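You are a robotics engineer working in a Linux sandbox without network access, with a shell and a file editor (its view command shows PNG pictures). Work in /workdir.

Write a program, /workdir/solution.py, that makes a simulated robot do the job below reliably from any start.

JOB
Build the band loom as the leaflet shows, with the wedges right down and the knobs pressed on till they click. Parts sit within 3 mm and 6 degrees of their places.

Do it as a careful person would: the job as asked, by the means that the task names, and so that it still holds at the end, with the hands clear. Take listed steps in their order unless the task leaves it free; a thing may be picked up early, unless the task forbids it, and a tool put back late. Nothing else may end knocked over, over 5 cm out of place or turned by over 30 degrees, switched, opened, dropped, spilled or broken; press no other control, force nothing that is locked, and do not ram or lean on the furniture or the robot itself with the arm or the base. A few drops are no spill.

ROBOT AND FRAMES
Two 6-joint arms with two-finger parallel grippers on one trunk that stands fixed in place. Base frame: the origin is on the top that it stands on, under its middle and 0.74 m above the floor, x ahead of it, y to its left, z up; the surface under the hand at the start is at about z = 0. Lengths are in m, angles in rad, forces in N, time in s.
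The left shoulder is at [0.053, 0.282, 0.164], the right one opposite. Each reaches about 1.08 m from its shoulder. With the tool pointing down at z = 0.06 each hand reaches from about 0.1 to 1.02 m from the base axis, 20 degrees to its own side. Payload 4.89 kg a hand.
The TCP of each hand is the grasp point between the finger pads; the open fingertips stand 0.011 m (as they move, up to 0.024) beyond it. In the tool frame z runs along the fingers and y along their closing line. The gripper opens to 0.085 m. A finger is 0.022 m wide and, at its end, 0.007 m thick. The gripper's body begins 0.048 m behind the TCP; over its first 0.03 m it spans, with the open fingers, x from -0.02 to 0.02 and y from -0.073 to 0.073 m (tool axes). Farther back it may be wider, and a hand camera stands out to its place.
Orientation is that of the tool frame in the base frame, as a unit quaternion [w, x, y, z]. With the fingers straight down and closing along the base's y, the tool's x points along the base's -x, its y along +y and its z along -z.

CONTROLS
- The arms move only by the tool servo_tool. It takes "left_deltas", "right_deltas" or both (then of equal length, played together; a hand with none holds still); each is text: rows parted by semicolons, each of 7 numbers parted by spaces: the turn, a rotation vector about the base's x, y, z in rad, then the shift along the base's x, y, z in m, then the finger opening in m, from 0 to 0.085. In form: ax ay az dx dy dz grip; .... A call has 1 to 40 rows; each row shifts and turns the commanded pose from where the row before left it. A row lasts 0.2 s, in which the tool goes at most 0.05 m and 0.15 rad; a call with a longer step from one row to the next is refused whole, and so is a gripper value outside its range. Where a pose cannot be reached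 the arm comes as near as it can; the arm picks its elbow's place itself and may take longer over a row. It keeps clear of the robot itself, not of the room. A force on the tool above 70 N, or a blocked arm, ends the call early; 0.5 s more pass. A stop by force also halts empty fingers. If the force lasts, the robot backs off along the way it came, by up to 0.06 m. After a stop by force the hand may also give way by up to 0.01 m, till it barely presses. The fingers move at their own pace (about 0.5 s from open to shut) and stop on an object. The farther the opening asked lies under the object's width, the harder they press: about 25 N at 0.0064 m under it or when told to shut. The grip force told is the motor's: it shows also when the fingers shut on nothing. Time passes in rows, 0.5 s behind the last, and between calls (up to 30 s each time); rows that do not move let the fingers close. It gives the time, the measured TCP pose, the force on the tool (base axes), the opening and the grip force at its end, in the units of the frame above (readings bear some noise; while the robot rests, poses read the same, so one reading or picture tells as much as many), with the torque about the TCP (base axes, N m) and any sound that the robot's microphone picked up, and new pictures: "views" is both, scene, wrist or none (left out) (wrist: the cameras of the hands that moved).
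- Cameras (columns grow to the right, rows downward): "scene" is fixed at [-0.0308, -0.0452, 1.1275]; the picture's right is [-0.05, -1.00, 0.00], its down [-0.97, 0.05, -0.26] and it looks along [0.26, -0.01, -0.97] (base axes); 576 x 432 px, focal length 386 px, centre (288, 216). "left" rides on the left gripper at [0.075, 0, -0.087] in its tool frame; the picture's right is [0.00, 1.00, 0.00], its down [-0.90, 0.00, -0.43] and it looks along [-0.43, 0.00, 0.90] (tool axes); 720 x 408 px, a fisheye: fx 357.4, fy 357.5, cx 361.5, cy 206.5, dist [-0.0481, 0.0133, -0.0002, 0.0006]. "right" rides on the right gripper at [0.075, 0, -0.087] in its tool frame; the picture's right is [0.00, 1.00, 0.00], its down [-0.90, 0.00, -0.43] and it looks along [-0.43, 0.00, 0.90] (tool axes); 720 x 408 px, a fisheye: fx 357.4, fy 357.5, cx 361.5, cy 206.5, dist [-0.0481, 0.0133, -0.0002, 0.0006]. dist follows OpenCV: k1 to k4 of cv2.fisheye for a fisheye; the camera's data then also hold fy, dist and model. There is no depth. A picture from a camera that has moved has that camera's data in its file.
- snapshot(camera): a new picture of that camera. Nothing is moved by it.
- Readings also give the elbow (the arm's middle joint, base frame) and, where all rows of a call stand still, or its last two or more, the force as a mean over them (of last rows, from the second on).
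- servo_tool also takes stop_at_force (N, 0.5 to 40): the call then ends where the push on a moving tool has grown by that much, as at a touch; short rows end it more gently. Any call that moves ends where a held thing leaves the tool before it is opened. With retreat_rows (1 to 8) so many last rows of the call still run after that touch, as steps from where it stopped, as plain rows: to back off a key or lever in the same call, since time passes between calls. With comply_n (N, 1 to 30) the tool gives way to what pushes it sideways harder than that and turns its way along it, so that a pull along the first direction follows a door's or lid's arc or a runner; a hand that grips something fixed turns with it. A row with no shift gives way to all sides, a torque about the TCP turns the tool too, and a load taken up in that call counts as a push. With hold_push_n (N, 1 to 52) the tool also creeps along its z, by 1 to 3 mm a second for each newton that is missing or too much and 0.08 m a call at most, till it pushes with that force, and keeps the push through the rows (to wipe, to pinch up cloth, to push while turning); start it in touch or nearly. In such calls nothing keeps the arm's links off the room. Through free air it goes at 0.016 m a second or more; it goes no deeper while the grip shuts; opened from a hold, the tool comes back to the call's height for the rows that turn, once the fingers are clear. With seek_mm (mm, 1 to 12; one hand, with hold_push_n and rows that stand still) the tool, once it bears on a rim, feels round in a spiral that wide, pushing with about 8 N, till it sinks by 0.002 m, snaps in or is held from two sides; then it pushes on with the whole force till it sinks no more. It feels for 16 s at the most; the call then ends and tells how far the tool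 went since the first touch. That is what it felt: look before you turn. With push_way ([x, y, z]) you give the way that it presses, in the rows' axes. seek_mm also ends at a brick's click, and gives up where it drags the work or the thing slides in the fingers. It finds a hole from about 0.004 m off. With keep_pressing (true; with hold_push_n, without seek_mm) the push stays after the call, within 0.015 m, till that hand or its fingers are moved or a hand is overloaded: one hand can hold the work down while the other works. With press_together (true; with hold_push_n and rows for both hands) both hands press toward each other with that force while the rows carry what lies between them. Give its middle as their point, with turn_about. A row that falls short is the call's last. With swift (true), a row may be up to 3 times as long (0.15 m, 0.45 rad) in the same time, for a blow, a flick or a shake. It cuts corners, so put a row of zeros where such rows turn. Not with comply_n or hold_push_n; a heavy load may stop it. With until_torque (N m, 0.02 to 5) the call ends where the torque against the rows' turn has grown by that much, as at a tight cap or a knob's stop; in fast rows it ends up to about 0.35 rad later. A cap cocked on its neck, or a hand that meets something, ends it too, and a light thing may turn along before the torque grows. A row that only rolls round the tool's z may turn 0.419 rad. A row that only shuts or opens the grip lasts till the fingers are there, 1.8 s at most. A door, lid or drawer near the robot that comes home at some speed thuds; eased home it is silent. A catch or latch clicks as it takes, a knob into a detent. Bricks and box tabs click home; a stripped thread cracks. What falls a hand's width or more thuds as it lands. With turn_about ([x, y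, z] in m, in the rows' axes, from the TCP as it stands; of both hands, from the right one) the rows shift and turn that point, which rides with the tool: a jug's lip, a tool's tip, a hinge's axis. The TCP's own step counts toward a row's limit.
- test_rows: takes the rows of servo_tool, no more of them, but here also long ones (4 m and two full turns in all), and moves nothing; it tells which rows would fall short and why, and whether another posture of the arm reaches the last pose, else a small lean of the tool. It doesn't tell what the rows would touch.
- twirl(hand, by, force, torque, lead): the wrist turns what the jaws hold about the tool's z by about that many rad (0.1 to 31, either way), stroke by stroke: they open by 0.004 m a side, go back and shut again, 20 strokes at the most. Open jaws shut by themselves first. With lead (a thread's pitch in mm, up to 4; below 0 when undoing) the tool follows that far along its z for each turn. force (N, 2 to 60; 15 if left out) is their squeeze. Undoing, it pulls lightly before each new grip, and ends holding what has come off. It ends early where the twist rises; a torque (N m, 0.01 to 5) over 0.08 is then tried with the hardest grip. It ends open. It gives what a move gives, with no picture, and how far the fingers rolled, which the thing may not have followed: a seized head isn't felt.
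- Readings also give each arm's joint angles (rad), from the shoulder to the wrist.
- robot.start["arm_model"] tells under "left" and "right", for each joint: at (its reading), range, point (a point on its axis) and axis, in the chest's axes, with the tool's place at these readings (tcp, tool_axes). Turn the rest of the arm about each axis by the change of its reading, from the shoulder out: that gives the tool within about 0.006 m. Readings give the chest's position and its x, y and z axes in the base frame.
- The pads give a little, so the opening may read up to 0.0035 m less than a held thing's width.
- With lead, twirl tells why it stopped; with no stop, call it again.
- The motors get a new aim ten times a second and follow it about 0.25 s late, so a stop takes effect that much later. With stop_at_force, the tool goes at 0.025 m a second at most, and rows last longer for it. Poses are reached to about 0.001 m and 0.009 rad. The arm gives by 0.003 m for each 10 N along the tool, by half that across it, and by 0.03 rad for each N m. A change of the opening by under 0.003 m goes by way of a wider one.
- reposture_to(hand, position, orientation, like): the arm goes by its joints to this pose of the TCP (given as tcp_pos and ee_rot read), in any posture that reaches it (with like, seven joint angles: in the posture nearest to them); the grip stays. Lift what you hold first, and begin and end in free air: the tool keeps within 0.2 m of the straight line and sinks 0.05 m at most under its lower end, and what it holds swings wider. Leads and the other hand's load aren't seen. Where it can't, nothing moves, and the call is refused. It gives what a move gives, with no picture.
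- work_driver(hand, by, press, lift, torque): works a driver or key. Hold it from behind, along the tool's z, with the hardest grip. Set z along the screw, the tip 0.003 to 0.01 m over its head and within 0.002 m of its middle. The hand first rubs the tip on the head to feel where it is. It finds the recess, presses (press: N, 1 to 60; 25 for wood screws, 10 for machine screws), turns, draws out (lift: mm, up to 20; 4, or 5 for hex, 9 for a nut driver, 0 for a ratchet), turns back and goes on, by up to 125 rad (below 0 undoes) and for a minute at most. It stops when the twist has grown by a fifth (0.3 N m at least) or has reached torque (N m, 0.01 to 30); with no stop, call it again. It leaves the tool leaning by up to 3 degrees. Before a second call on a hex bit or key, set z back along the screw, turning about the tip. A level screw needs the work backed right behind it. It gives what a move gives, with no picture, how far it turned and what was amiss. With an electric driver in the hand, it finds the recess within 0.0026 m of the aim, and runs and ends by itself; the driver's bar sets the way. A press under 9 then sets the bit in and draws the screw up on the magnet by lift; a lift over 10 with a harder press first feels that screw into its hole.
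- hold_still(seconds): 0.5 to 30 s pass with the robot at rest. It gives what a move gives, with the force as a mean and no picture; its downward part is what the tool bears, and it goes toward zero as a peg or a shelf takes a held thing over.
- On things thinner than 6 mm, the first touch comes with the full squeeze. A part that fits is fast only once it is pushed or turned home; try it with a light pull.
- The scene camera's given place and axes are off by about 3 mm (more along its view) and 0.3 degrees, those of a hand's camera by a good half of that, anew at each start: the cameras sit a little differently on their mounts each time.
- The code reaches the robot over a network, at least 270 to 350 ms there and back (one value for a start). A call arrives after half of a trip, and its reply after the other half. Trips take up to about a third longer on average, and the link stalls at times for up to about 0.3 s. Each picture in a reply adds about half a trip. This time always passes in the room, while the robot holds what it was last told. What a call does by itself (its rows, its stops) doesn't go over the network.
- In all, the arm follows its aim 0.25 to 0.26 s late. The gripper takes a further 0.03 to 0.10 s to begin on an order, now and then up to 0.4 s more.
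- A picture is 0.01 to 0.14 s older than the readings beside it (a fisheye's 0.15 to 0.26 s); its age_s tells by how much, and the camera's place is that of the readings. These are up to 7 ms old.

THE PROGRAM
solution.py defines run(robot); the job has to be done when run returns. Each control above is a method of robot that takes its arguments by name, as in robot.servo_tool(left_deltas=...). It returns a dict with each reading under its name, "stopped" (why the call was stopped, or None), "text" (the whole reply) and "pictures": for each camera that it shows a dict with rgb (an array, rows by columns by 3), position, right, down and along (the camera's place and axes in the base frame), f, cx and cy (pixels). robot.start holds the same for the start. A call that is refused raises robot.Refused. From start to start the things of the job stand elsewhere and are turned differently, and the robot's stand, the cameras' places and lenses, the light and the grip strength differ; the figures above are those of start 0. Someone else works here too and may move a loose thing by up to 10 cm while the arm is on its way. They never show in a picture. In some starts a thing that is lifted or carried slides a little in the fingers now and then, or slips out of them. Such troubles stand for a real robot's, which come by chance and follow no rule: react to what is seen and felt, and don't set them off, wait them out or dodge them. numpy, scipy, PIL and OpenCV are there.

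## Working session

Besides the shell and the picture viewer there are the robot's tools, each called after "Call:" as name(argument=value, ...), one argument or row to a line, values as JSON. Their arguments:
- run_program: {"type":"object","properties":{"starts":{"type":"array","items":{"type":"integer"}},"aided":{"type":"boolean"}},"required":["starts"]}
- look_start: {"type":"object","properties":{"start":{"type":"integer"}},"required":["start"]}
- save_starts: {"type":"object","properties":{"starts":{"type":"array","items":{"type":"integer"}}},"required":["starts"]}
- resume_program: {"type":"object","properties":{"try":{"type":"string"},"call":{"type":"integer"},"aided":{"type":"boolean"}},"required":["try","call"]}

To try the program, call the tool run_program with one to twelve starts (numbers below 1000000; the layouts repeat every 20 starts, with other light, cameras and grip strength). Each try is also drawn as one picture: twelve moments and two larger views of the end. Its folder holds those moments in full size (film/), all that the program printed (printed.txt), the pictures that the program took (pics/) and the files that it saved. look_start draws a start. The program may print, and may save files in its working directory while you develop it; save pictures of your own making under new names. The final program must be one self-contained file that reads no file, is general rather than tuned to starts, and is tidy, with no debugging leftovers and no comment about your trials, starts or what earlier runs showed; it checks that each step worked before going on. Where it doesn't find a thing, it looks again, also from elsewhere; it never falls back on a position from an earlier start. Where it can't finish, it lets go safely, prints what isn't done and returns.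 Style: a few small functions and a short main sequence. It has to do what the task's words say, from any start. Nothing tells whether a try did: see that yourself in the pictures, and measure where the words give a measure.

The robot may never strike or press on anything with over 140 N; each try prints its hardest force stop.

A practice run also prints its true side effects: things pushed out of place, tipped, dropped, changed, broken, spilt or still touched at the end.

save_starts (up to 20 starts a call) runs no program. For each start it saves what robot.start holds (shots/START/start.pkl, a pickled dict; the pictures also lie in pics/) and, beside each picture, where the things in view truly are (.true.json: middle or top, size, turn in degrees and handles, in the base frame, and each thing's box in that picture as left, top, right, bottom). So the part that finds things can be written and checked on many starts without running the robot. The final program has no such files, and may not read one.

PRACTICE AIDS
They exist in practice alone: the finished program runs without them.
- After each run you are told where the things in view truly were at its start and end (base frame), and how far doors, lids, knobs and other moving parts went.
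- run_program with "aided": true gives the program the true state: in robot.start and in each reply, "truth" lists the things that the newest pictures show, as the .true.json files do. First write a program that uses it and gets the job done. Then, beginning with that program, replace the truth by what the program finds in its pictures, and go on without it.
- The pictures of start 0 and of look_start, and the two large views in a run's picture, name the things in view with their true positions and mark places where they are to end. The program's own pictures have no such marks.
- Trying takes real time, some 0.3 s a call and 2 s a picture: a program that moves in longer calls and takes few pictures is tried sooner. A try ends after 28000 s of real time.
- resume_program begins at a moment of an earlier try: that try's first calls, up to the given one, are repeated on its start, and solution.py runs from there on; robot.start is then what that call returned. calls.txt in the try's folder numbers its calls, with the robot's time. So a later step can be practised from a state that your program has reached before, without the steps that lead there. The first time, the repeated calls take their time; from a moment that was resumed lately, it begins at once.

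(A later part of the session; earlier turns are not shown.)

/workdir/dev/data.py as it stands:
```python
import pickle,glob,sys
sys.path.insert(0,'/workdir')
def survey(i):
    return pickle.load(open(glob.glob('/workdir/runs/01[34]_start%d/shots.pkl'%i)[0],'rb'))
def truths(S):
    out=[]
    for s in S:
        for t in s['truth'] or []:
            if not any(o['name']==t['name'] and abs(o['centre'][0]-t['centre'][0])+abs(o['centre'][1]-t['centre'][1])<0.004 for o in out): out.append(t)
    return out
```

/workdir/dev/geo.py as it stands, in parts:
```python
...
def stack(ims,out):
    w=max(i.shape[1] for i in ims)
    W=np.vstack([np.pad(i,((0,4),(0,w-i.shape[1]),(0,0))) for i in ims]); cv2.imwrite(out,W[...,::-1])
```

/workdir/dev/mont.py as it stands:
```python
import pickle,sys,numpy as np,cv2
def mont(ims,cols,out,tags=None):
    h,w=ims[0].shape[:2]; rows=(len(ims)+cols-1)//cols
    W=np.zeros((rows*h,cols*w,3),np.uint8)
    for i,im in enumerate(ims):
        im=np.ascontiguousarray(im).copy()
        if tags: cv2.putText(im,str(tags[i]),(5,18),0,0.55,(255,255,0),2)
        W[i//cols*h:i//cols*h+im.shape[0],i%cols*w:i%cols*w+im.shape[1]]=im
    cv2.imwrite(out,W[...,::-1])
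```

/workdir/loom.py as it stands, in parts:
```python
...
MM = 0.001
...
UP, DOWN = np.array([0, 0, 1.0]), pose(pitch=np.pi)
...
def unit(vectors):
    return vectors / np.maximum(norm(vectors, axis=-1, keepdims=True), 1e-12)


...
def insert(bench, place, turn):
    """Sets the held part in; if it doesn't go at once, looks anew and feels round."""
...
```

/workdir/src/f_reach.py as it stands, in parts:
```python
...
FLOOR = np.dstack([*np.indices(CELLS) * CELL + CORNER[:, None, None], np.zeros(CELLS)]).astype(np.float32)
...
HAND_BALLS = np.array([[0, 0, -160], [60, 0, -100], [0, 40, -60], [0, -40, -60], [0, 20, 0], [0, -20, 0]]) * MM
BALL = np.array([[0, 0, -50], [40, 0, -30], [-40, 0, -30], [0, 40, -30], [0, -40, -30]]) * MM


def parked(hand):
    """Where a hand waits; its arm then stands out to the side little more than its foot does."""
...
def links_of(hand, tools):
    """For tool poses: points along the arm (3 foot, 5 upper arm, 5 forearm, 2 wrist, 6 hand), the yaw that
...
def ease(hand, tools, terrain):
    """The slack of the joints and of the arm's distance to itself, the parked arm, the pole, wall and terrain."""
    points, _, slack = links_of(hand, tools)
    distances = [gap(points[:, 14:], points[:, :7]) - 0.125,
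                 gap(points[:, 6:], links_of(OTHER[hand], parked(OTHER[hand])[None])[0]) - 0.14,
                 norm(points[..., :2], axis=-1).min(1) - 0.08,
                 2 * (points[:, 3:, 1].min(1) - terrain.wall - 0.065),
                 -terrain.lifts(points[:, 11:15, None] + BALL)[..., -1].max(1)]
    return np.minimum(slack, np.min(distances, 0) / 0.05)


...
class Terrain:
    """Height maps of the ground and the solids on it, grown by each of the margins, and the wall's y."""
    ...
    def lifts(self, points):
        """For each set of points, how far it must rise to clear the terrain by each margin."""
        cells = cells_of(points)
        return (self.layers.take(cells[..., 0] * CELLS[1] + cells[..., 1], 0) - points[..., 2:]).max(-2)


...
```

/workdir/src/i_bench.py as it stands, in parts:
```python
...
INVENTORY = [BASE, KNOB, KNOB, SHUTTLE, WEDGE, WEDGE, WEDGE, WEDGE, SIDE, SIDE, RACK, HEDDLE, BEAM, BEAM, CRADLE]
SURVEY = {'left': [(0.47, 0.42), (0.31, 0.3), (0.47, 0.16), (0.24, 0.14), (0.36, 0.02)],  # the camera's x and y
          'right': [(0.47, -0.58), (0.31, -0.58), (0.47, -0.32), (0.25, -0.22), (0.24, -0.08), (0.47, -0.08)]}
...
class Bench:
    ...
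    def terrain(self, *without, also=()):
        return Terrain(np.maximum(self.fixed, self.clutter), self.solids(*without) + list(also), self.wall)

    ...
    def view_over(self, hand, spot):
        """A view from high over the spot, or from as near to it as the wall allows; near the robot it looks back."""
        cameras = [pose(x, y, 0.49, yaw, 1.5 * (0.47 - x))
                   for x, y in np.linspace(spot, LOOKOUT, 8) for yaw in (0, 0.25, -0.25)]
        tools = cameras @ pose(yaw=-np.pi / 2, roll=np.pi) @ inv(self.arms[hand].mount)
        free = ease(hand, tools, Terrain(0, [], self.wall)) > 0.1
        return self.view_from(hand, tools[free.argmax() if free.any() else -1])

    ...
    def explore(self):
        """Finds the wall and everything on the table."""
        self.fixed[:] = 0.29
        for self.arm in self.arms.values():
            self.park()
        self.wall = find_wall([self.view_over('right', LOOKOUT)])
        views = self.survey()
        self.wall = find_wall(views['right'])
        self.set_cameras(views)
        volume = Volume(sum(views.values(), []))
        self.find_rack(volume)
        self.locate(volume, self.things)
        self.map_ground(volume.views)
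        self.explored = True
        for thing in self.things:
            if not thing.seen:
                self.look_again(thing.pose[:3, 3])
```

```bash
cd /workdir; ls runs | tail -12; ls runs/027_start87 runs/027_start87/film; grep -n "PICK shuttle" -A22 runs/027_start87/log.txt | head -70; cat dev/t_plan.py | head -80
```

```text
026_start87
026_start88
026_start94
026_start97
027_start86
027_start87
027_start88
027_start89
027_start90
027_start91
027_start92
027_start97
runs/027_start87:
calls.txt
dump.pkl
film
film.png
ground.png
log.txt
pics
printed.txt
solution.py

runs/027_start87/film:
00_0s.png
01_34s.png
02_60s.png
03_97s.png
04_129s.png
05_202s.png
06_294s.png
07_372s.png
08_472s.png
09_589s.png
10_731s.png
11_905s.png
238:[244] PICK shuttle right at 203 -373 0 lean 39 cost 4.8 t=699 cpu=153
239-[247]     fit#78 take shuttle v67 q0.76 n92 d 0.5 0.8 -0.0 / 0.0 0.0 -0.1 err -1 0 -1
240-[249]     push 40 left 0.1 f -0.7 -1.3 -0.1
241-[250]     grip 0 -> 11.1
242-[252]       ! stopped in row 3 (right hand): the force on the tool changed []
243-[252]     push 33 left 32.6 f -0.2 -0.9 0.0
244-[252] SAY Trouble: the shuttle met something on its way down.
245-[254]       ! stopped in row 3 (right hand): the force on the tool changed []
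246-[254]     push 35 left 34.4 f 7.0 -2.6 -1.0
247-[255]     wiggle 0.0 -> z 25.7 f 5.8 -0.2 2.8
248-[256]       ! stopped in row 15 (right hand): the force on the tool change []
249-[256]     push 29 left 1.9 f -0.1 -0.3 4.4
250-[257]     grip 22 -> 21.5
251-[264]   search shuttle q0.58 n478 at 210 -373 0 err -2 -1 -1
252-[264] ASIDE shuttle
253:[264] PICK shuttle right at 210 -373 0 lean 39 cost 5.1 t=769 cpu=162
254-[266]     fit#79 take shuttle v71 q0.73 n92 d 0.4 0.4 -0.0 / 0.0 0.0 -0.1 err -1 -0 -1
255-[268]     push 40 left 0.1 f -0.2 0.0 0.2
256-[269]     grip 0 -> 10.9
257-[271]     push 31 left 2.9 f -0.4 2.4 7.5
258-[272]     grip 22 -> 21.7
259:[273] PICK shuttle right at 401 -248 0 lean 0 cost 4.9 t=800 cpu=163
260-[275]     fit#80 take shuttle v72 q0.61 n157 d 4.3 0.1 0.0 / 0.0 0.0 0.1 err -2 0 -1
261-[277]     push 40 left 0.3 f 0.6 -0.3 0.8
262-[278]     grip 0 -> 10.9
263-[279]   insert 0 -62 48
264-[280]     fit#81 loom_f loom v73 q0.57 n420 d 0.2 -0.5 -0.0 / 0.0 0.0 0.1 err -2 -1 0
265-[280]     fit#82 notch side v73 q0.62 n52 d 0.3 -0.0 0.0 / 0.0 0.0 -0.0 err -2 -1 -0
266-[280]     fit#83 notch side v73 q0.53 n189 d -0.5 -0.1 0.0 / 0.0 0.0 0.1 err -1 -0 -0
267-[281]     bring -4.4 -0.9 -5.2 0.0 0.7 -0.1
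268-[282]       ! stopped in row 14 (right hand): the force on the tool change []
269-[282]     push 27 left 2.8 f -0.1 -0.5 -0.5
270-[283]     grip 22 -> 21.6
271-[285]     fit#84 mount loom v74 q0.59 n562 d -0.1 -0.0 -0.0 / 0.0 0.0 -0.1 err -2 -0 0
272-[285]     fit#85 sits shuttle v74 q0.56 n143 d -0.7 -0.7 0.0 / -0.0 -0.0 -0.1 err -2 1 -0
273-[285]   seat shuttle True -0.7 -0.7 0.0 / 0.1
274-[285] INSPECT
275-[291]     fit#86 inspec loom v75,76,77 q0.52 n2264 d -0.2 -0.1 -0.0 / 0.0 0.0 -0.1 err -2 -0 0
276-[291]     fit#87 sits knob v75,76,77 q0.61 n166 d -2.3 0.3 0.2 / -0.0 -0.3 0.1 err -2 -0 0
277-[291]   seat knob True -2.3 0.3 0.2 / 0.3
278-[291]     fit#88 sits knob v75,76,77 q0.72 n227 d 1.3 -0.2 0.4 / 0.0 -0.1 0.1 err -1 -0 0
279-[291]   seat knob True 1.3 -0.2 0.4 / 0.2
280-[291]     fit#89 sits shuttle v75,76,77 q0.51 n351 d 0.6 -0.9 1.3 / 0.4 0.5 -0.3 err -2 -0 1
281-[291]   seat shuttle True 0.6 -0.9 1.3 / 0.8
from t_lay import *
import time,traceback
class Fake:
    def __init__(s,i):
        s.start=pickle.load(open(f'/workdir/shots/{i}/start.pkl','rb')); s.T={h:parked(h) for h in HANDS}; s.calls=0; s.rows=0
        s.start.update(s.reply('left',0.085)); s.start.update(s.reply('right',0.085))
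    def reply(s,h,w): return {h+'_tcp_pos':s.T[h][:3,3],h+'_ee_rot':np.roll(Rotation.from_matrix(s.T[h][:3,:3]).as_quat(),1),h+'_width':w,'stopped':None,'text':'snap'}
    def servo_tool(s,stop_at_force=None,hold_push_n=None,push_way=None,**k):
        (key,txt),=k.items(); h=key.split('_')[0]; R=np.array([[float(v) for v in r.split()] for r in txt.split(';')]); assert len(R)<=40
        assert norm(R[:,3:6],axis=1).max()<=0.05 and norm(R[:,:3],axis=1).max()<=0.15
        s.calls+=1; s.rows+=len(R)
        for r in R: s.T[h]=moved(s.T[h],r[:6])
        return s.reply(h,R[-1,6] or s.b.arms[h].grasp.width)
EV=[]
def explore(b):
    b.arms['left'].robot.b=b; tt=all_truth(I); P=[t for t in map(truth_pose,tt) if t]
    for th in b.things:
        k=next((k for k,(s,T) in enumerate(P) if s is th.shape),None)
        if k is not None: th.pose=P.pop(k)[1]; th.seen=True
    for th in b.things:
        if th.pose is None:
            if th.shape is RACK:
                H=b.all(HEDDLE)[0].pose; th.pose=min([pose(*H[:2,3],0,heading(H)+k)@pose(y=-.0325) for k in (0,np.pi)],key=lambda T:norm((T@pose(y=-.0375))[:2,3]-np.mean([w.pose[:2,3] for w in b.all(WEDGE)],0)))
            else: th.pose=pose(*b.all(BEAM)[0].pose[:2,3],0,heading(b.all(BEAM)[0].pose)); th.pose=pose(y=min(t.pose[1,3] for t in b.all(BEAM))-th.pose[1,3])@th.pose@pose(x=0.0)
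    x,y=np.indices(CELLS)*CELL+CORNER[:,None,None]; b.fixed[:]=0
    for t in tt:
        if 'leaflet' in t['name']:
            a=t['yaw']*DEG+np.pi/2; u=(x-t['centre'][0])*np.cos(a)+(y-t['centre'][1])*np.sin(a)+0.0965; v=-(x-t['centre'][0])*np.sin(a)+(y-t['centre'][1])*np.cos(a)
            b.fixed=np.maximum(b.fixed,np.clip(u*np.tan(55*DEG),0,0.27)*(abs(v)<0.22)).astype(np.float32)
        elif truth_pose(t) is None: b.clutter[np.hypot(x-t['centre'][0],y-t['centre'][1])<0.02]=0.125
    b.fixed[np.hypot(x,y)<0.05]=0.1; b.fixed[np.hypot(x-0.06,abs(y)-0.42)<0.08]=0.1
    b.wall=[t['centre'][1] for t in tt if t['name']=='yarn peg'][0]-1.06+0.004; b.fixed[y<b.wall]=0.1
    b.clutter[(y>0.68)|(y<-0.92)|(x<0)]=0.125
    b.explored=True; global B,START; B=b; START=b.solids()
Bench.explore=explore; Bench.refit=lambda *a,**k:True; Arm.view=lambda s:None; loom.look_in_hand=lambda *a:None; loom.fit=lambda s,T,*a:Fit(T,1,1)
Bench.look_again=lambda *a:None; loom.stand_on_table=lambda a:a.push(-8*MM*UP,2*MM); Fake.Refused=KeyError
def wrap(name,after):
    f=getattr(loom,name)
    def g(*a,**k):
        r=f(*a,**k); after(r,*a,**k); return r
    setattr(loom,name,g)
TR=[]
def on_route(r,hand,start,goal,hull,terrain,low):
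    c=links_of(hand,np.array(r))[0][:,3:,1].min()-terrain.wall
    if c<0.062: EV.append('[WALL %d]'%(c*1000))
    if low:
        P=np.array(r); z=apply(P,hull)[...,2].min(1); EV.append('^%d'%(z.max()*1000)); TR.append(P[:,:3,3])
wrap('route',on_route)
wrap('pick',lambda r,b,t,p:EV.append(' %s%s%s'%(p.hand[0].upper(),NAMES[t.shape][:2],'' if b.arm.tool[2,2]<-0.99 else '/%d'%(np.arccos(-b.arm.tool[2,2])/DEG))))
wrap('put_aside',lambda r,b,t:(EV.append('*'),ASIDE.append((t.shape,t.pose))))
wrap('choose_site',lambda r,base,*a:EV.append('site %d,%d,%d'%(*(r-base)[:2,3]*1000,wrapped(heading(r)-heading(base))/DEG)))
ims=[]
def _ins(b):
    for t in b.mounted(): t.pose=b.base.pose@t.place.home; t.shift=0 if getattr(b,'insp',0) else 0.002
    b.insp=1
_ins=loom.inspect=_ins
import os
if os.environ.get('V'): wrap('plan_move',lambda r,s,*a:EV.append('(%.1f)'%r.cost))
_pa=loom.put_aside
def pa(*a):
    if a[1].moves>2:
        b,t=a; filled=[o.place for o in b.things]
        for p in sum(STEPS,[]):
            if p.shape is t.shape and p not in filled:
                print('into',np.round((b.site@p.home)[:3,3],2),np.round(costs_into(p,b.site[None],b.terrain(t))[0],1).tolist(),np.round(costs_into(p,b.site[None],b.terrain(b.base,*[o for o in b.things if o.place or o.shape is KNOB]))[0],1).tolist())
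                for o in b.things:
                    if o is not t and (o.place or o is b.base):
                        c=costs_into(p,b.site[None],b.terrain(*[q for q in b.things if q is not o and (q.place or q is b.base or q is t)]))[0]
                        print(NAMES[o.shape],np.round((inv(b.site)@o.pose)[:3,3],3),np.round(c[1],1))
        print('at',np.round(t.pose[:3,3],3),np.round(costs_at(t.shape,t.pose[None],b.terrain(t))[0],1).tolist())
        raise RuntimeError('loop')
    return _pa(*a)
loom.put_aside=pa
def shape_on(im,s,T,col):
    cv2.polylines(im,[cv2.convexHull(np.array([px(p) for p in apply(T,s.outline)]))],True,col,1)
for I in map(int,sys.argv[1:]):
    EV.clear(); TR.clear(); ASIDE=[]; F=Fake(I); t=time.time()
    try: loom.run(F)
    except Exception: print(traceback.format_exc()[-300:])
    print(I,''.join(EV),'| %d calls %d rows %.0fs'%(F.calls,F.rows,time.time()-t),flush=True)
```

View /workdir/runs/027_start87/film/10_731s.png

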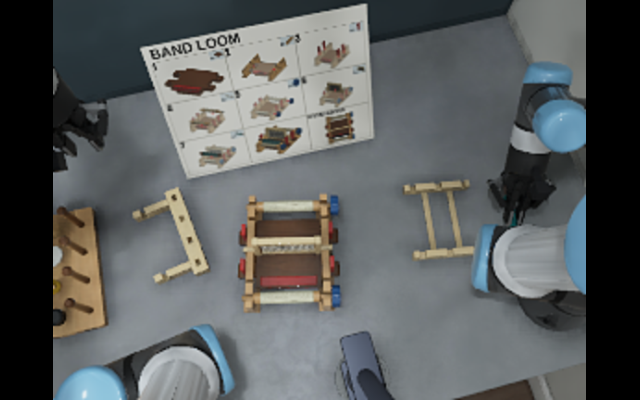

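```bash
cd /workdir; sed -n 248,260p runs/027_start87/calls.txt | cut -c1-900; sed -n 80,100p dev/t_plan.py; cat dev/viz.py
```

```text
248 711.1 s servo_tool
249 713.8 s servo_tool
250 715.0 s servo_tool
251 722.8 s servo_tool
252 724.2 s servo_tool
253 731.1 s servo_tool
254 732.5 s servo_tool
255 740.8 s servo_tool
256 745.0 s servo_tool
257 746.3 s servo_tool
258 748.2 s servo_tool
259 757.0 s servo_tool
260 757.3 s snapshot
    print(I,''.join(EV),'| %d calls %d rows %.0fs'%(F.calls,F.rows,time.time()-t),flush=True)
    im=canvas()
    for s,T in START: shape_on(im,s,T,(0,150,0))
    for t_ in all_truth(I):
        if truth_pose(t_) is None: rect(im,t_,(0,0,255))
    for s,T in ASIDE: shape_on(im,s,T,(255,0,255))
    shape_on(im,SITE,B.base.pose,(255,0,0)); cv2.circle(im,px(apply(B.base.pose,np.array([[0.12,0,0]]))[0]),3,(255,0,0),-1)
    cv2.putText(im,str(I),(2,14),0,0.5,(0,0,0)); cv2.imwrite('/tmp/plan%d.png'%I,im[...,::-1])
import sys,pickle,glob; sys.path[:0]=['/workdir','/workdir/dev']
from loom import *
from mont import mont
from data import *
import loom
def truth_pose(t):
    n=t['name']; c=np.array(t['centre']); y=t['yaw']*DEG
    M={'loom base':(BASE,0),'loom side':(SIDE,90),'loom wedge':(WEDGE,90),'loom beam':(BEAM,90),'beam knob':(KNOB,0),'heddle':(HEDDLE,0),'stick shuttle':(SHUTTLE,0),'wedge holder':(RACK,90),'beam holder':(CRADLE,90)}
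    if n not in M: return None
    s,o=M[n]; y+=o*DEG
    if s is BEAM and np.cos(y)>0: y+=np.pi
    if s is RACK and np.cos(y)<0: y+=np.pi
    T=pose(*c,y,pitch=np.pi/2 if s is KNOB else 0)@pose(*-s.middle)
    if s in (BASE,SIDE,RACK,CRADLE): T[2,3]=0
    return s,T
def view_of(s,corr=np.eye(4)): return View(s['pic'],s['T'],s.get('width',0.085),corr)
def draw(view,things,which=None,zoom=2,crop=None):
    im=cv2.resize(view.picture['rgb'],None,fx=zoom,fy=zoom,interpolation=cv2.INTER_CUBIC); allp=[]
    for k,(s,T) in enumerate(things):
        if which is not None and k not in which: continue
        P,_=visible_edges(s,T,view,things[:k]+things[k+1:])
        px=(view.project(P)+0.5)*zoom-0.5; allp.append(px)
        for p in px: cv2.circle(im,(int(p[0]*8),int(p[1]*8)),6,(0,255,0),-1,cv2.LINE_AA,3)
    if crop and allp and len(np.vstack(allp)):
        a=np.vstack(allp); c=(a.min(0)+a.max(0))/2; w,h=crop
        x=int(np.clip(c[0]-w/2,0,im.shape[1]-w)); y=int(np.clip(c[1]-h/2,0,im.shape[0]-h)); im=im[y:y+h,x:x+w]
    elif crop: im=im[:crop[1],:crop[0]]
    return im
NAME={id(getattr(loom,n)):n for n in 'BASE SIDE WEDGE BEAM KNOB HEDDLE SHUTTLE RACK CRADLE'.split()}
def load(run):
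    S=pickle.load(open(glob.glob('/workdir/runs/%03d_*'%run)[0]+'/shots.pkl','rb'))
    for s in S:
        if 'T' not in s:
            s['T']=np.eye(4); s['T'][:3,:3]=s['R']; s['T'][:3,3]=s['p']
    return S
import json,os
from PIL import Image
def rundir(run,start=None): return glob.glob('/workdir/runs/%03d_start%s'%(run,'*' if start is None else start))[0]
class Dump:
    def __init__(s,d):
        s.d=d; D=pickle.load(open(d+'/dump.pkl','rb')); s.V=D['views']; s.F=D['fits']
        s.files=[f for f in sorted(glob.glob(d+'/pics/*.png'),key=lambda f:int(os.path.basename(f).split('_')[0])) if not os.path.basename(f).startswith('000')]
        s.corr={}
        for f in s.F:
            for k,c in zip(f['views'],f['cams']): s.corr[s.V[k]['hand']]=inv(camera_pose(s.V[k]['pic']))@c
    def view(s,k):
        v=s.V[k]; p=dict(v['pic'],rgb=np.array(Image.open(s.files[k]).convert('RGB')))
        w=View(p,v['tool'],v['opening'],s.corr.get(v['hand'],np.eye(4))); w.truth=v['truth']; w.hand=v['hand']; return w
    def fit(s,k):
        f=s.F[k]; return (loom_with(tuple(sum(STEPS,[])[i] for i in f['places'])) if f['shape']=='loom' else SH[f['shape']]),f['T'],[s.view(i) for i in f['views']],[(SH[n],T) for n,T in f['others']],f['freedom']
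    def show(s,k,T=None,zoom=2,crop=(700,500)):
        sh,T0,V,O,fr=s.fit(k); T=s.F[k]['result'][0] if T is None else T
        return [draw(v,[(sh,T)]+O,[0],zoom,crop) for v in V]
SH={n:s for s,n in NAMES.items()}
def save(ims,cols=2):
    while len(ims)%cols: ims.append(ims[0]*0)
    cv2.imwrite('/workdir/a.png',np.vstack([np.hstack(ims[k:k+cols]) for k in range(0,len(ims),cols)])[...,::-1])
```

```bash
cd /workdir; cat dev/sub.py; cat /tmp/g.py; cat /tmp/l.py; cat dev/t_sweep.py; cat dev/t_survey.py; cat dev/t_lay.py | head -40
```

```text
def sub(f,a,b,n=1):
    f='/workdir/'+f; s=open(f).read(); assert s.count(a)>=1,(f,a); open(f,'w').write(s.replace(a,b,n))
def between(f,a,b,new):
    f='/workdir/'+f; s=open(f).read(); i=s.index(a); j=s.index(b,i) if b else len(s); open(f,'w').write(s[:i]+new+s[j:])
import sys; sys.path.insert(0,'/workdir')
from loom import *
ter=Terrain(0,[])
for shape in STANDS:
  for rest in STANDS[shape]+RESTS.get(shape,[]):
    T=pose(0.35,0.1,rest[0],0,rest[1],rest[2]); out=[]
    for G in (GRASPS[shape],TOPPLED.get(shape,[])):
      o=[]
      for g in G[::2]:
        tools=T@turns_of(shape)@g.tool; ok=tools[:,2,2]<-0.45
        z=np.array([apply(t,hand_hull(g.opening))[:,2].min() for t in tools]); z2=np.array([apply(t,hand_hull(g.width))[:,2].min() for t in tools])
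        if ok.any(): k=np.flatnonzero(ok)[z[ok].argmax()]; o.append('%d°:%.1f/%.1f'%(np.degrees(np.arccos(-tools[k,2,2])),z[k]*1000,z2[k]*1000))
      out.append(' '.join(o))
    print(NAMES[shape],np.round([rest[0]*1000,rest[1]/DEG,rest[2]/DEG]),' || '.join(out))
import sys; sys.path.insert(0,'/workdir/dev')
from viz import *
import re
c0=loom.climb
def c1(score,*a,**k):
    r=c0(score,*a,**k); print('(%.0f %.0f %.0f) %.3f'%(*r[0,:2]*1000,r[0,3]/DEG,score(r[:1])[0]),end='  '); return r
loom.climb=c1
for d in sorted(glob.glob('/workdir/runs/027_*'))+glob.glob('/workdir/runs/026_start[89][45]'):
    log=open(d+'/log.txt').read(); m=re.search(r'\[(\d+)\] calibrate',log)
    if not m: continue
    D=Dump(d); V=[D.view(k) for k,v in enumerate(D.V) if v['call']<=int(m.group(1))][1:]
    print(d[-2:],end=' '); leaflet_heights(V,float(re.findall(r'wall (\S+)',log)[1])); print({t['name'][:4]:(t['centre'][:2],t['yaw']) for v in D.V for t in v['truth'] or [] if 'leaflet' in t['name']})
"""turn of the shoulder along the survey"""
import sys; A=sys.argv[1:]; sys.argv[1:]=[]
exec(open('/workdir/dev/t_plan.py').read())
F=Fake(10); b=Bench(F); F.b=b; b.fixed[:]=0.29; b.wall=float(A[0]) if A else -0.58
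class R: start=pickle.load(open('/workdir/shots/10/start.pkl','rb'))
for h in HANDS: b.arms[h].mount=Arm(R,h).mount
r0=loom.route
def r1(hand,start,goal,*a):
    r=r0(hand,start,goal,*a); P=links_of(hand,np.array([start]+r))[0]; d=P[:,3]-P[:,2]; t=HANDS[hand]*np.degrees(np.arctan2(d[:,0],-HANDS[hand]*d[:,1]))*HANDS[hand]
    print(hand,goal[:3,3].round(2),'rows',len(b.arm.twists(r,0.045)),'turn',t[::max(1,len(t)//6)].round().astype(int),'max %d'%t.max()); return r
loom.route=r1
b.view_over('right',LOOKOUT); b.survey()
"""replays the search of the survey: t_survey.py RUN:START ..."""
from viz import *
import re,time
TN={BASE:'loom base',SIDE:'loom side',WEDGE:'loom wedge',BEAM:'loom beam',KNOB:'beam knob',HEDDLE:'heddle',SHUTTLE:'stick shuttle',RACK:'wedge holder',CRADLE:'beam holder'}
def replay(run,start,quiet=False):
    d=rundir(run,start); D=Dump(d); log=open(d+'/log.txt').read()
    m=re.search(r'\[(\d+)\] calibrate',log) or re.search(r'\[(\d+)\] SAY',log); last=int(m.group(1))
    D.corr={}; V=[D.view(k) for k,v in enumerate(D.V) if v['call']<=last][1:]
    high=[v for v in V if v.camera[2,3]>0.48]
    b=Bench.__new__(Bench); b.things=[Thing(s) for s in INVENTORY]; b.base=b.focus=b.things[0]; b.fixed,b.clutter=np.zeros((2,*CELLS),np.float32)
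    b.wall=find_wall([v for v in high if v.hand=='right']); t=time.time()
    f=search(BASE,Volume(high,8*MM),[]); out='%d:%d base q%.2f'%(run,start,f.quality)
    views={h:[v for v in V if v.hand==h] for h in HANDS}
    f=f if f.quality>GOOD_FIT else search(BASE,Volume(V,8*MM),[]); out+=' q%.2f'%f.quality
    b.base.pose,C=calibrate(f.pose,views); b.base.seen=True
    for v in V: v.camera=v.camera@C[v.hand]
    vol=Volume(V); b.find_rack(vol); Q={}; s0=loom.search
    def s1(shape,*a):
        r=s0(shape,*a); Q.setdefault(shape,[]).append(r.quality); return r
    loom.search=s1; b.locate(vol,b.things); loom.search=s0; b.map_ground(V)
    for th in b.things:
        c=apply(th.pose,th.shape.middle[None])[0]; L=[t_['centre'] for v in V for t_ in v.truth or [] if t_['name']==TN[th.shape]]
        e=min(norm(c-p) for p in L)*1000 if L else -1
        q=Q[th.shape].pop(0) if Q.get(th.shape) else None
        if q is not None or e>4: out+=' %s %s%s'%(NAMES[th.shape][:3],'' if q is None else '%.2f'%q,' ERR%d'%e if e>4 else '')
    if not quiet: print(out,'%.0fs'%(time.time()-t),flush=True)
    return b,V
if __name__=='__main__':
    for a in sys.argv[1:]:
        try: replay(*map(int,a.split(':')))
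        except Trouble as e: print(a,e)
from viz import *
from layouts import things
def all_truth(i):
    out=truths(survey(i))
    for t in things(i):
        if not any(o['name']==t['name'] and abs(o['centre'][0]-t['centre'][0])+abs(o['centre'][1]-t['centre'][1])<0.004 for o in out): out.append(t)
    return out
S=330
def px(p): return (int((0.65-p[1])*S),int((0.60-p[0])*S))
def canvas():
    im=np.full((int(0.66*S),int(1.55*S),3),255,np.uint8)
    for y in(0.42,-0.42): cv2.circle(im,px((0.06,y)),int(0.075*S),(0,0,0),1)
    cv2.circle(im,px((0,0)),int(0.05*S),(0,0,0),1)
    return im
def rect(im,t,col):
    c=t['centre']; s=t['size']; y=t['yaw']*DEG
    if t['name']=='loom beam': s=[s[0],s[2]]
    P=apply(pose(c[0],c[1],0,y),np.array([[a*s[0]/2,b*s[1]/2,0] for a,b in((1,1),(1,-1),(-1,-1),(-1,1))]))
    cv2.polylines(im,[np.array([px(p) for p in P])],True,col,1)
if __name__=='__main__':
  ims=[];names=set()
  for i in range(20):
    im=canvas()
    for t in all_truth(i):
        names.add(t['name']); r=truth_pose(t)
        rect(im,t,(0,0,255) if r is None else (200,0,0) if r[0] is BASE else (0,130,0))
        if r and r[0] is BASE:
            cv2.line(im,*[px(p) for p in apply(r[1],np.array([[-0.05,-0.06,0],[0.05,-0.06,0]]))],(255,0,0),3)
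            cv2.circle(im,px(apply(r[1],np.array([[0.09,0,0]]))[0]),3,(0,0,255),-1)
    cv2.putText(im,str(i),(2,14),0,0.5,(0,0,0)); cv2.rectangle(im,(0,0),(im.shape[1]-1,im.shape[0]-1),(0,0,0)); ims.append(im)
  ims.append(ims[0]*0)
  cv2.imwrite('/workdir/a.png',np.vstack([np.hstack(ims[k:k+3]) for k in range(0,21,3)])[...,::-1]); print(names)
```

```bash
cd /workdir; cat > /tmp/e1.py <<'E'
import sys; sys.path.insert(0,'/workdir/dev'); from sub import *
sub('src/f_reach.py',"""[0, -40, -30]]) * MM
""","""[0, -40, -30]]) * MM
HOUSING = np.array([(out, 82 * np.sin(turn), -82 * np.cos(turn)) for out in (100, 140, 180)
                    for turn in np.linspace(-0.8, 0.8, 5)]) * MM  # the underside of the shoulder, from its middle
""")
sub('src/f_reach.py',"""    points, _, slack = links_of(hand, tools)
    distances""","""    points, _, slack = links_of(hand, tools)
    inward = unit(points[:, 3] - points[:, 2])
    housing = points[:, 2:3] + HOUSING @ np.stack([inward, np.cross(UP, inward), UP + 0 * inward], 1)
    housing[..., 2] += housing[..., 0] < 0.13  # nothing tall stands between the feet
    distances""")
sub('src/f_reach.py',"""                 -terrain.lifts(points[:, 11:15, None] + BALL)[..., -1].max(1)]""",
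"""                 -terrain.lifts(points[:, 11:15, None] + BALL)[..., -1].max(1),
                 -5 * terrain.lifts(housing)[:, 1]]""")
sub('src/i_bench.py',"'left': [(0.47, 0.42),","'left': [(0.47, 0.33),")
sub('src/i_bench.py',"""free = ease(hand, tools, Terrain(0, [], self.wall)) > 0.1""","""free = ease(hand, tools, self.terrain()) > 0.1""")
sub('src/i_bench.py',"""        self.fixed[:] = 0.29
""","""        self.fixed[:] = 0.29 * (FLOOR[..., 0] > np.where(FLOOR[..., 1] > 0, 0.19, 0.3))  # till it has been seen
""")
E
python3 /tmp/e1.py; bash dev/build.sh; sed -i 's/b.fixed\[:\]=0.29;/b.fixed[:]=0.29*(FLOOR[...,0]>np.where(FLOOR[...,1]>0,0.19,0.3));/' dev/t_sweep.py; OMP_NUM_THREADS=1 python3 dev/t_sweep.py -0.58; OMP_NUM_THREADS=1 python3 dev/t_sweep.py -0.85;  rm a.png; python3 dev/t_lay.py
```

```text
right [ 0.44 -0.31  0.38] rows 29 turn [ 9  8 11 15 17 10] max 16
right [ 0.44 -0.46  0.38] rows 7 turn [10 10 16 21 27 32 37 37] max 37
right [ 0.33 -0.46  0.38] rows 6 turn [37 37 40 44 48 53 53] max 52
right [ 0.44 -0.33  0.38] rows 7 turn [53 53 43 35 27 20 15 15] max 52
right [ 0.26 -0.24  0.39] rows 59 turn [ 15  22  18   5  -8 -18 -19 -15] max 22
right [ 0.32 -0.21  0.38] rows 5 turn [-15 -15 -17 -19 -20 -20] max -14
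right [ 0.44 -0.08  0.38] rows 7 turn [-20 -20 -24 -27 -29 -31 -33 -33] max -20
right [ 0.42 -0.34  0.35] rows 26 turn [-33 -33 -29 -22 -14  -4   5   9] max 8
left [0.44 0.34 0.38] rows 29 turn [ 9  9 12 18 21 17] max 21
left [0.26 0.29 0.39] rows 56 turn [ 17  24  20   9  -2 -10  -9] max 24
left [0.44 0.16 0.38] rows 9 turn [ -5  -5 -10 -13 -16 -19 -20 -22 -23 -23] max -4
left [0.17 0.14 0.4 ] rows 10 turn [-23 -23 -25 -27 -29 -32 -35 -38 -41 -45 -45] max -22
left [0.31 0.02 0.38] rows 8 turn [-45 -45 -46 -46 -47 -47 -47 -48 -48] max -45
right [ 0.44 -0.31  0.38] rows 29 turn [ 9  8 11 15 17 10] max 16
right [ 0.44 -0.58  0.38] rows 10 turn [10 10 17 24 30 36 42 47 51 55 55] max 55
right [ 0.25 -0.58  0.39] rows 8 turn [55 55 59 63 68 73 80 86 86] max 86
right [ 0.44 -0.33  0.38] rows 12 turn [86 81 67 50 34 20 15] max 86
right [ 0.18 -0.22  0.39] rows 59 turn [ 15  22  17   4 -11 -21 -26 -27] max 21
right [ 0.17 -0.08  0.39] rows 7 turn [-27 -27 -34 -40 -45 -49 -53 -53] max -26
right [ 0.44 -0.08  0.38] rows 10 turn [-53 -53 -50 -47 -44 -42 -39 -37 -35 -33 -33] max -33
right [ 0.42 -0.34  0.35] rows 26 turn [-33 -33 -29 -22 -14  -4   5   9] max 8
left [0.44 0.34 0.38] rows 29 turn [ 9  9 12 18 21 17] max 21
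left [0.26 0.29 0.39] rows 56 turn [ 17  24  20   9  -2 -10  -9] max 24
left [0.44 0.16 0.38] rows 9 turn [ -5  -5 -10 -13 -16 -19 -20 -22 -23 -23] max -4
left [0.17 0.14 0.4 ] rows 10 turn [-23 -23 -25 -27 -29 -32 -35 -38 -41 -45 -45] max -22
left [0.31 0.02 0.38] rows 8 turn [-45 -45 -46 -46 -47 -47 -47 -48 -48] max -45
{'beam holder', 'loom wedge', 'axle post', 'yarn peg', 'loom side', 'loom leaflet', 'wedge holder', 'loom beam', 'loom base', 'stick shuttle', 'studded swift foot', 'beam knob', 'heddle', 'swift leaflet'}
```

View /workdir/a.png

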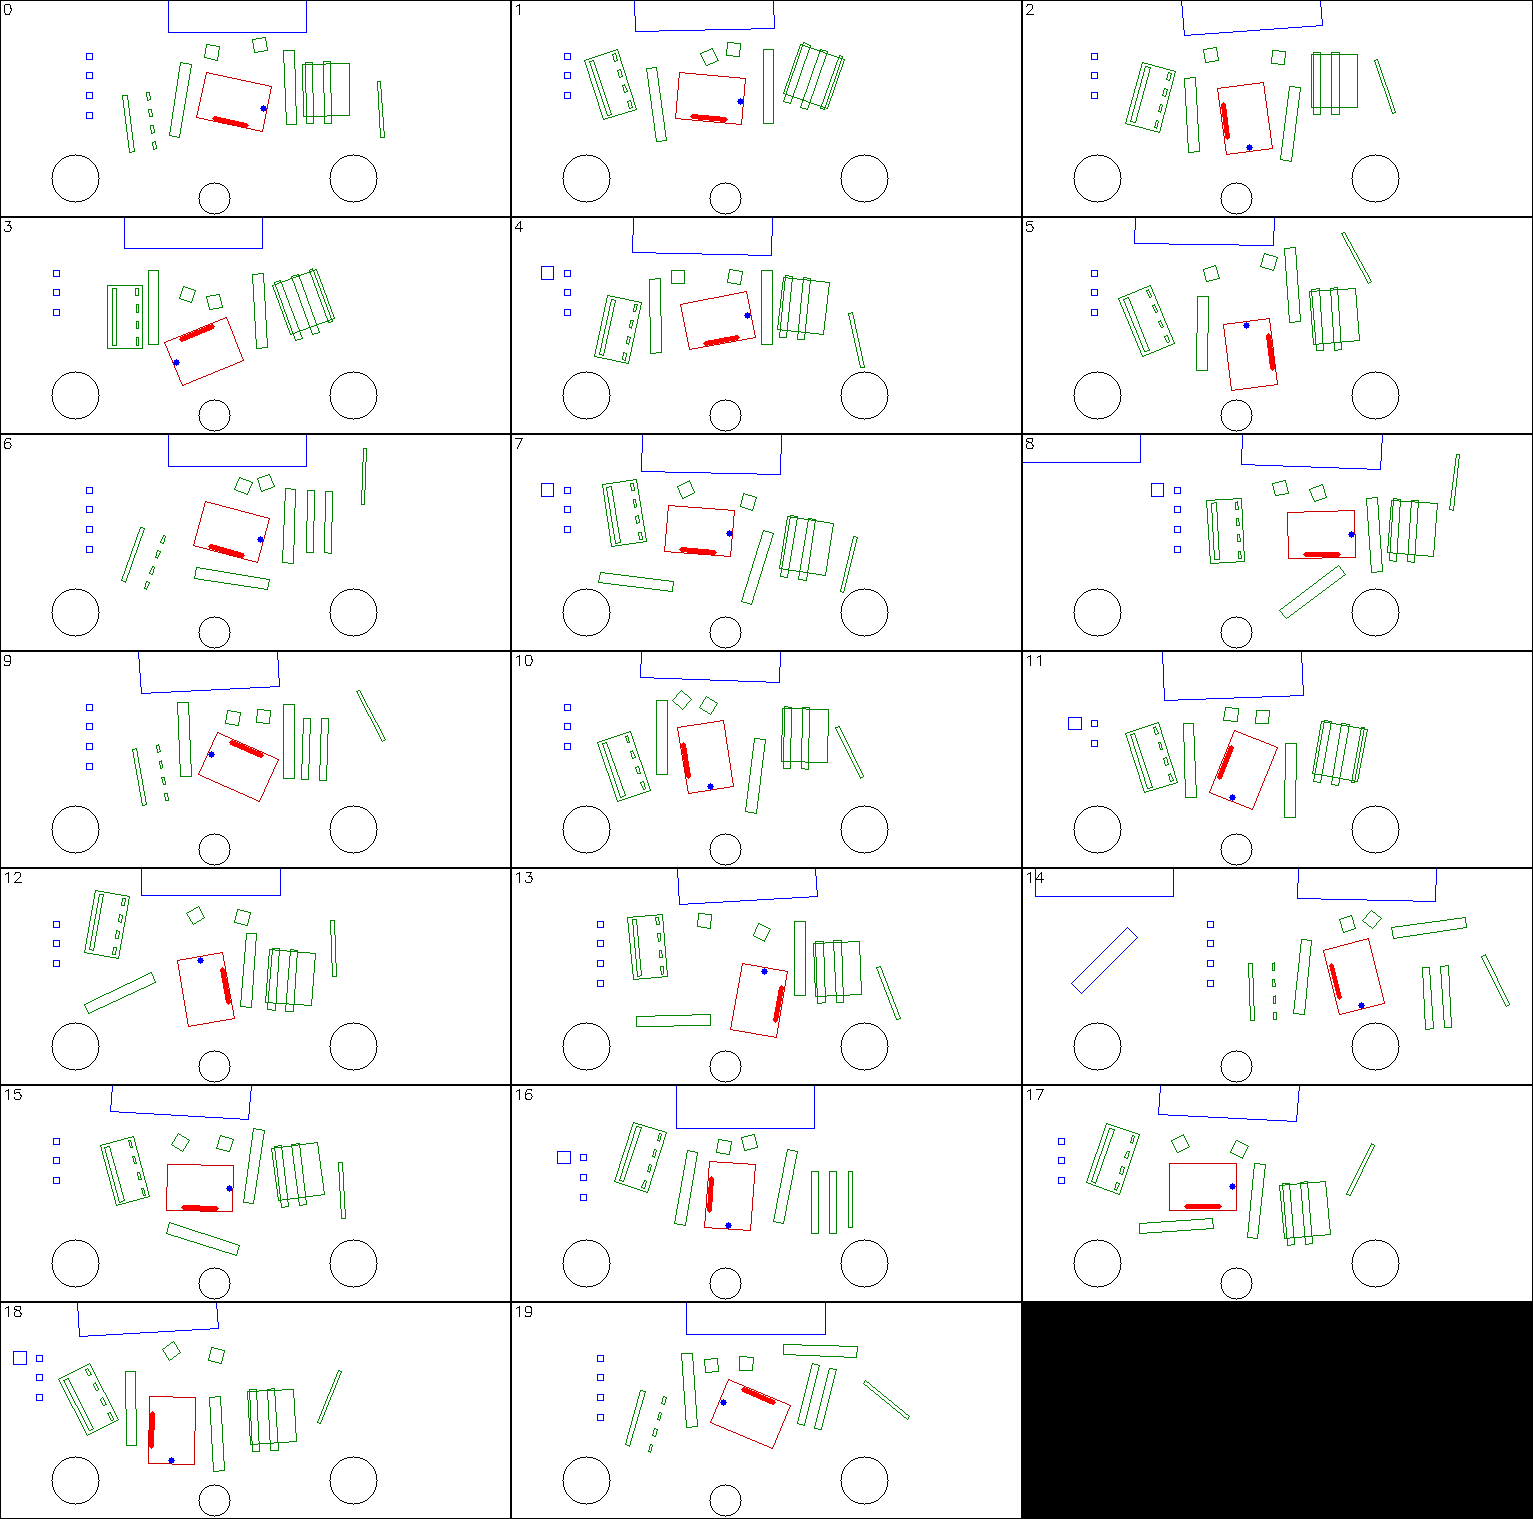

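```bash
cd /workdir; for d in runs/01[5-9]_* runs/02*; do grep -H -i -E "slip|slid|moved by|someone" $d/printed.txt 2>/dev/null | cut -c1-260; done | head -50; for d in runs/02*; do grep -H "slipped" $d/log.txt 2>/dev/null; done
```

```text
runs/023_start74/log.txt:[517] SAY Trouble: the shuttle slipped out of the hand.
runs/027_start92/log.txt:[126] SAY Trouble: the wedge slipped out of the hand.
runs/027_start97/log.txt:[140] SAY Trouble: the wedge slipped out of the hand.
```

```bash
cd /workdir; cat runs/027_start92/printed.txt | cut -c1-400 | head -30; grep -n "slipped" -B8 -A12 runs/027_start92/log.txt | cut -c1-150; grep -n "slipped" -B8 -A12 runs/027_start97/log.txt | cut -c1-150; ls runs | wc -l; ls runs | cut -c1-3 | uniq -c | tail -12
```

```text
Not done: wedge not in place, beam not in place, beam not in
98-[120]     fit#29 mount loom v36 q0.55 n900 d 0.0 0.1 0.0 / 0.0 0.0 0.0 err -0 1 0
99-[120]     fit#30 sits wedge v36 q0.56 n52 d 0.0 0.4 0.1 / 0.0 -0.1 -0.0 err -1 0 0
100-[120]   seat wedge True 0.0 0.4 0.1 / 0.1
101-[120] PICK wedge left at 496 276 6 lean 0 cost 2.2 t=360 cpu=100
102-[122]     fit#31 take wedge v37 q0.65 n46 d 0.4 0.5 -0.0 / -0.5 0.2 -1.0 err -1 0 -0
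103-[124]     push 40 left 0.1 f 0.1 0.1 0.7
104-[125]     grip 0 -> 7.9
105-[126]       ! stopped in row 16 (left hand): the held thing left the tool; []
106:[126] SAY Trouble: the wedge slipped out of the hand.
107-[127]     grip 28 -> 28.1
108-[134]     fit#32 locate loom v40,39,38 q0.53 n2233 d -0.5 -0.5 -0.0 / 0.0 0.0 0.1 err -1 -0 0
109-[134]   search wedge q0.66 n249 at 407 228 4 err -0 -0 0
110-[134] ASIDE wedge
111-[134] SAY Trouble: there is no way to move the wedge.
112-[141]     fit#33 locate wedge rack v41,42,43 q0.70 n509 d -0.2 -1.2 0.0 / 0.0 0.0 -0.9 err -0 0 -0
113-[141]   search wedge q0.71 n245 at 406 228 4 err -0 -0 -0
114-[141] ASIDE wedge
115-[141] SAY Trouble: there is no way to move the wedge.
116-[148]     fit#34 locate wedge rack v44,45,46 q0.65 n477 d 0.1 -0.2 0.0 / 0.0 0.0 0.0 err -0 0 -0
117-[148]   search wedge q0.66 n254 at 406 228 4 err -0 -0 -0
118-[148] ASIDE wedge
119-[134]     fit#32 mount loom v38 q0.63 n945 d 0.3 0.1 -0.0 / 0.0 0.0 -0.1 err -2 1 0
120-[134]     fit#33 sits wedge v38 q0.59 n46 d -0.3 -0.7 -0.0 / -0.1 -0.0 0.0 err -1 1 -0
121-[134]   seat wedge True -0.3 -0.7 -0.0 / 0.2
122-[134] PICK wedge left at 292 363 6 lean 19 cost 3.1 t=387 cpu=100
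123-[136]     fit#34 take wedge v39 q0.51 n14 d 0.4 -1.0 -0.0 / 0.4 0.1 2.8 err -1 1 -0
124-[138]     push 40 left 0.6 f -0.4 -0.5 -0.7
125-[139]     grip 0 -> 8.2
126-[140]       ! stopped in row 20 (left hand): the held thing left the tool; []
127:[140] SAY Trouble: the wedge slipped out of the hand.
128-[141]     grip 28 -> 28.1
129-[148]     fit#35 locate loom v42,40,41 q0.66 n2468 d 0.4 0.5 -0.0 / 0.0 0.0 0.0 err -1 1 0
130-[148]   search wedge q0.53 n211 at 163 214 4 err -1 2 -0
131-[148] ASIDE wedge
132-[148] SAY Trouble: there is no way to move the wedge.
133-[155]     fit#36 locate loom v43,45,44 q0.66 n2041 d 0.3 0.1 0.0 / 0.0 0.0 0.1 err -1 0 0
134-[155]   search wedge q0.55 n227 at 163 212 9 err -1 1 0
135-[155] ASIDE wedge
136-[155] SAY Trouble: there is no way to move the wedge.
137-[162]     fit#37 locate loom v48,46,47 q0.66 n2355 d -0.1 -0.1 0.0 / 0.0 0.0 -0.0 err -1 0 0
138-[162]   search wedge q0.66 n221 at 162 212 9 err -1 1 -0
139-[162] ASIDE wedge
82
      1 016
      1 017
      1 018
      1 019
      1 020
     10 021
      1 022
      8 023
      1 024
      4 025
      6 026
      8 027
```

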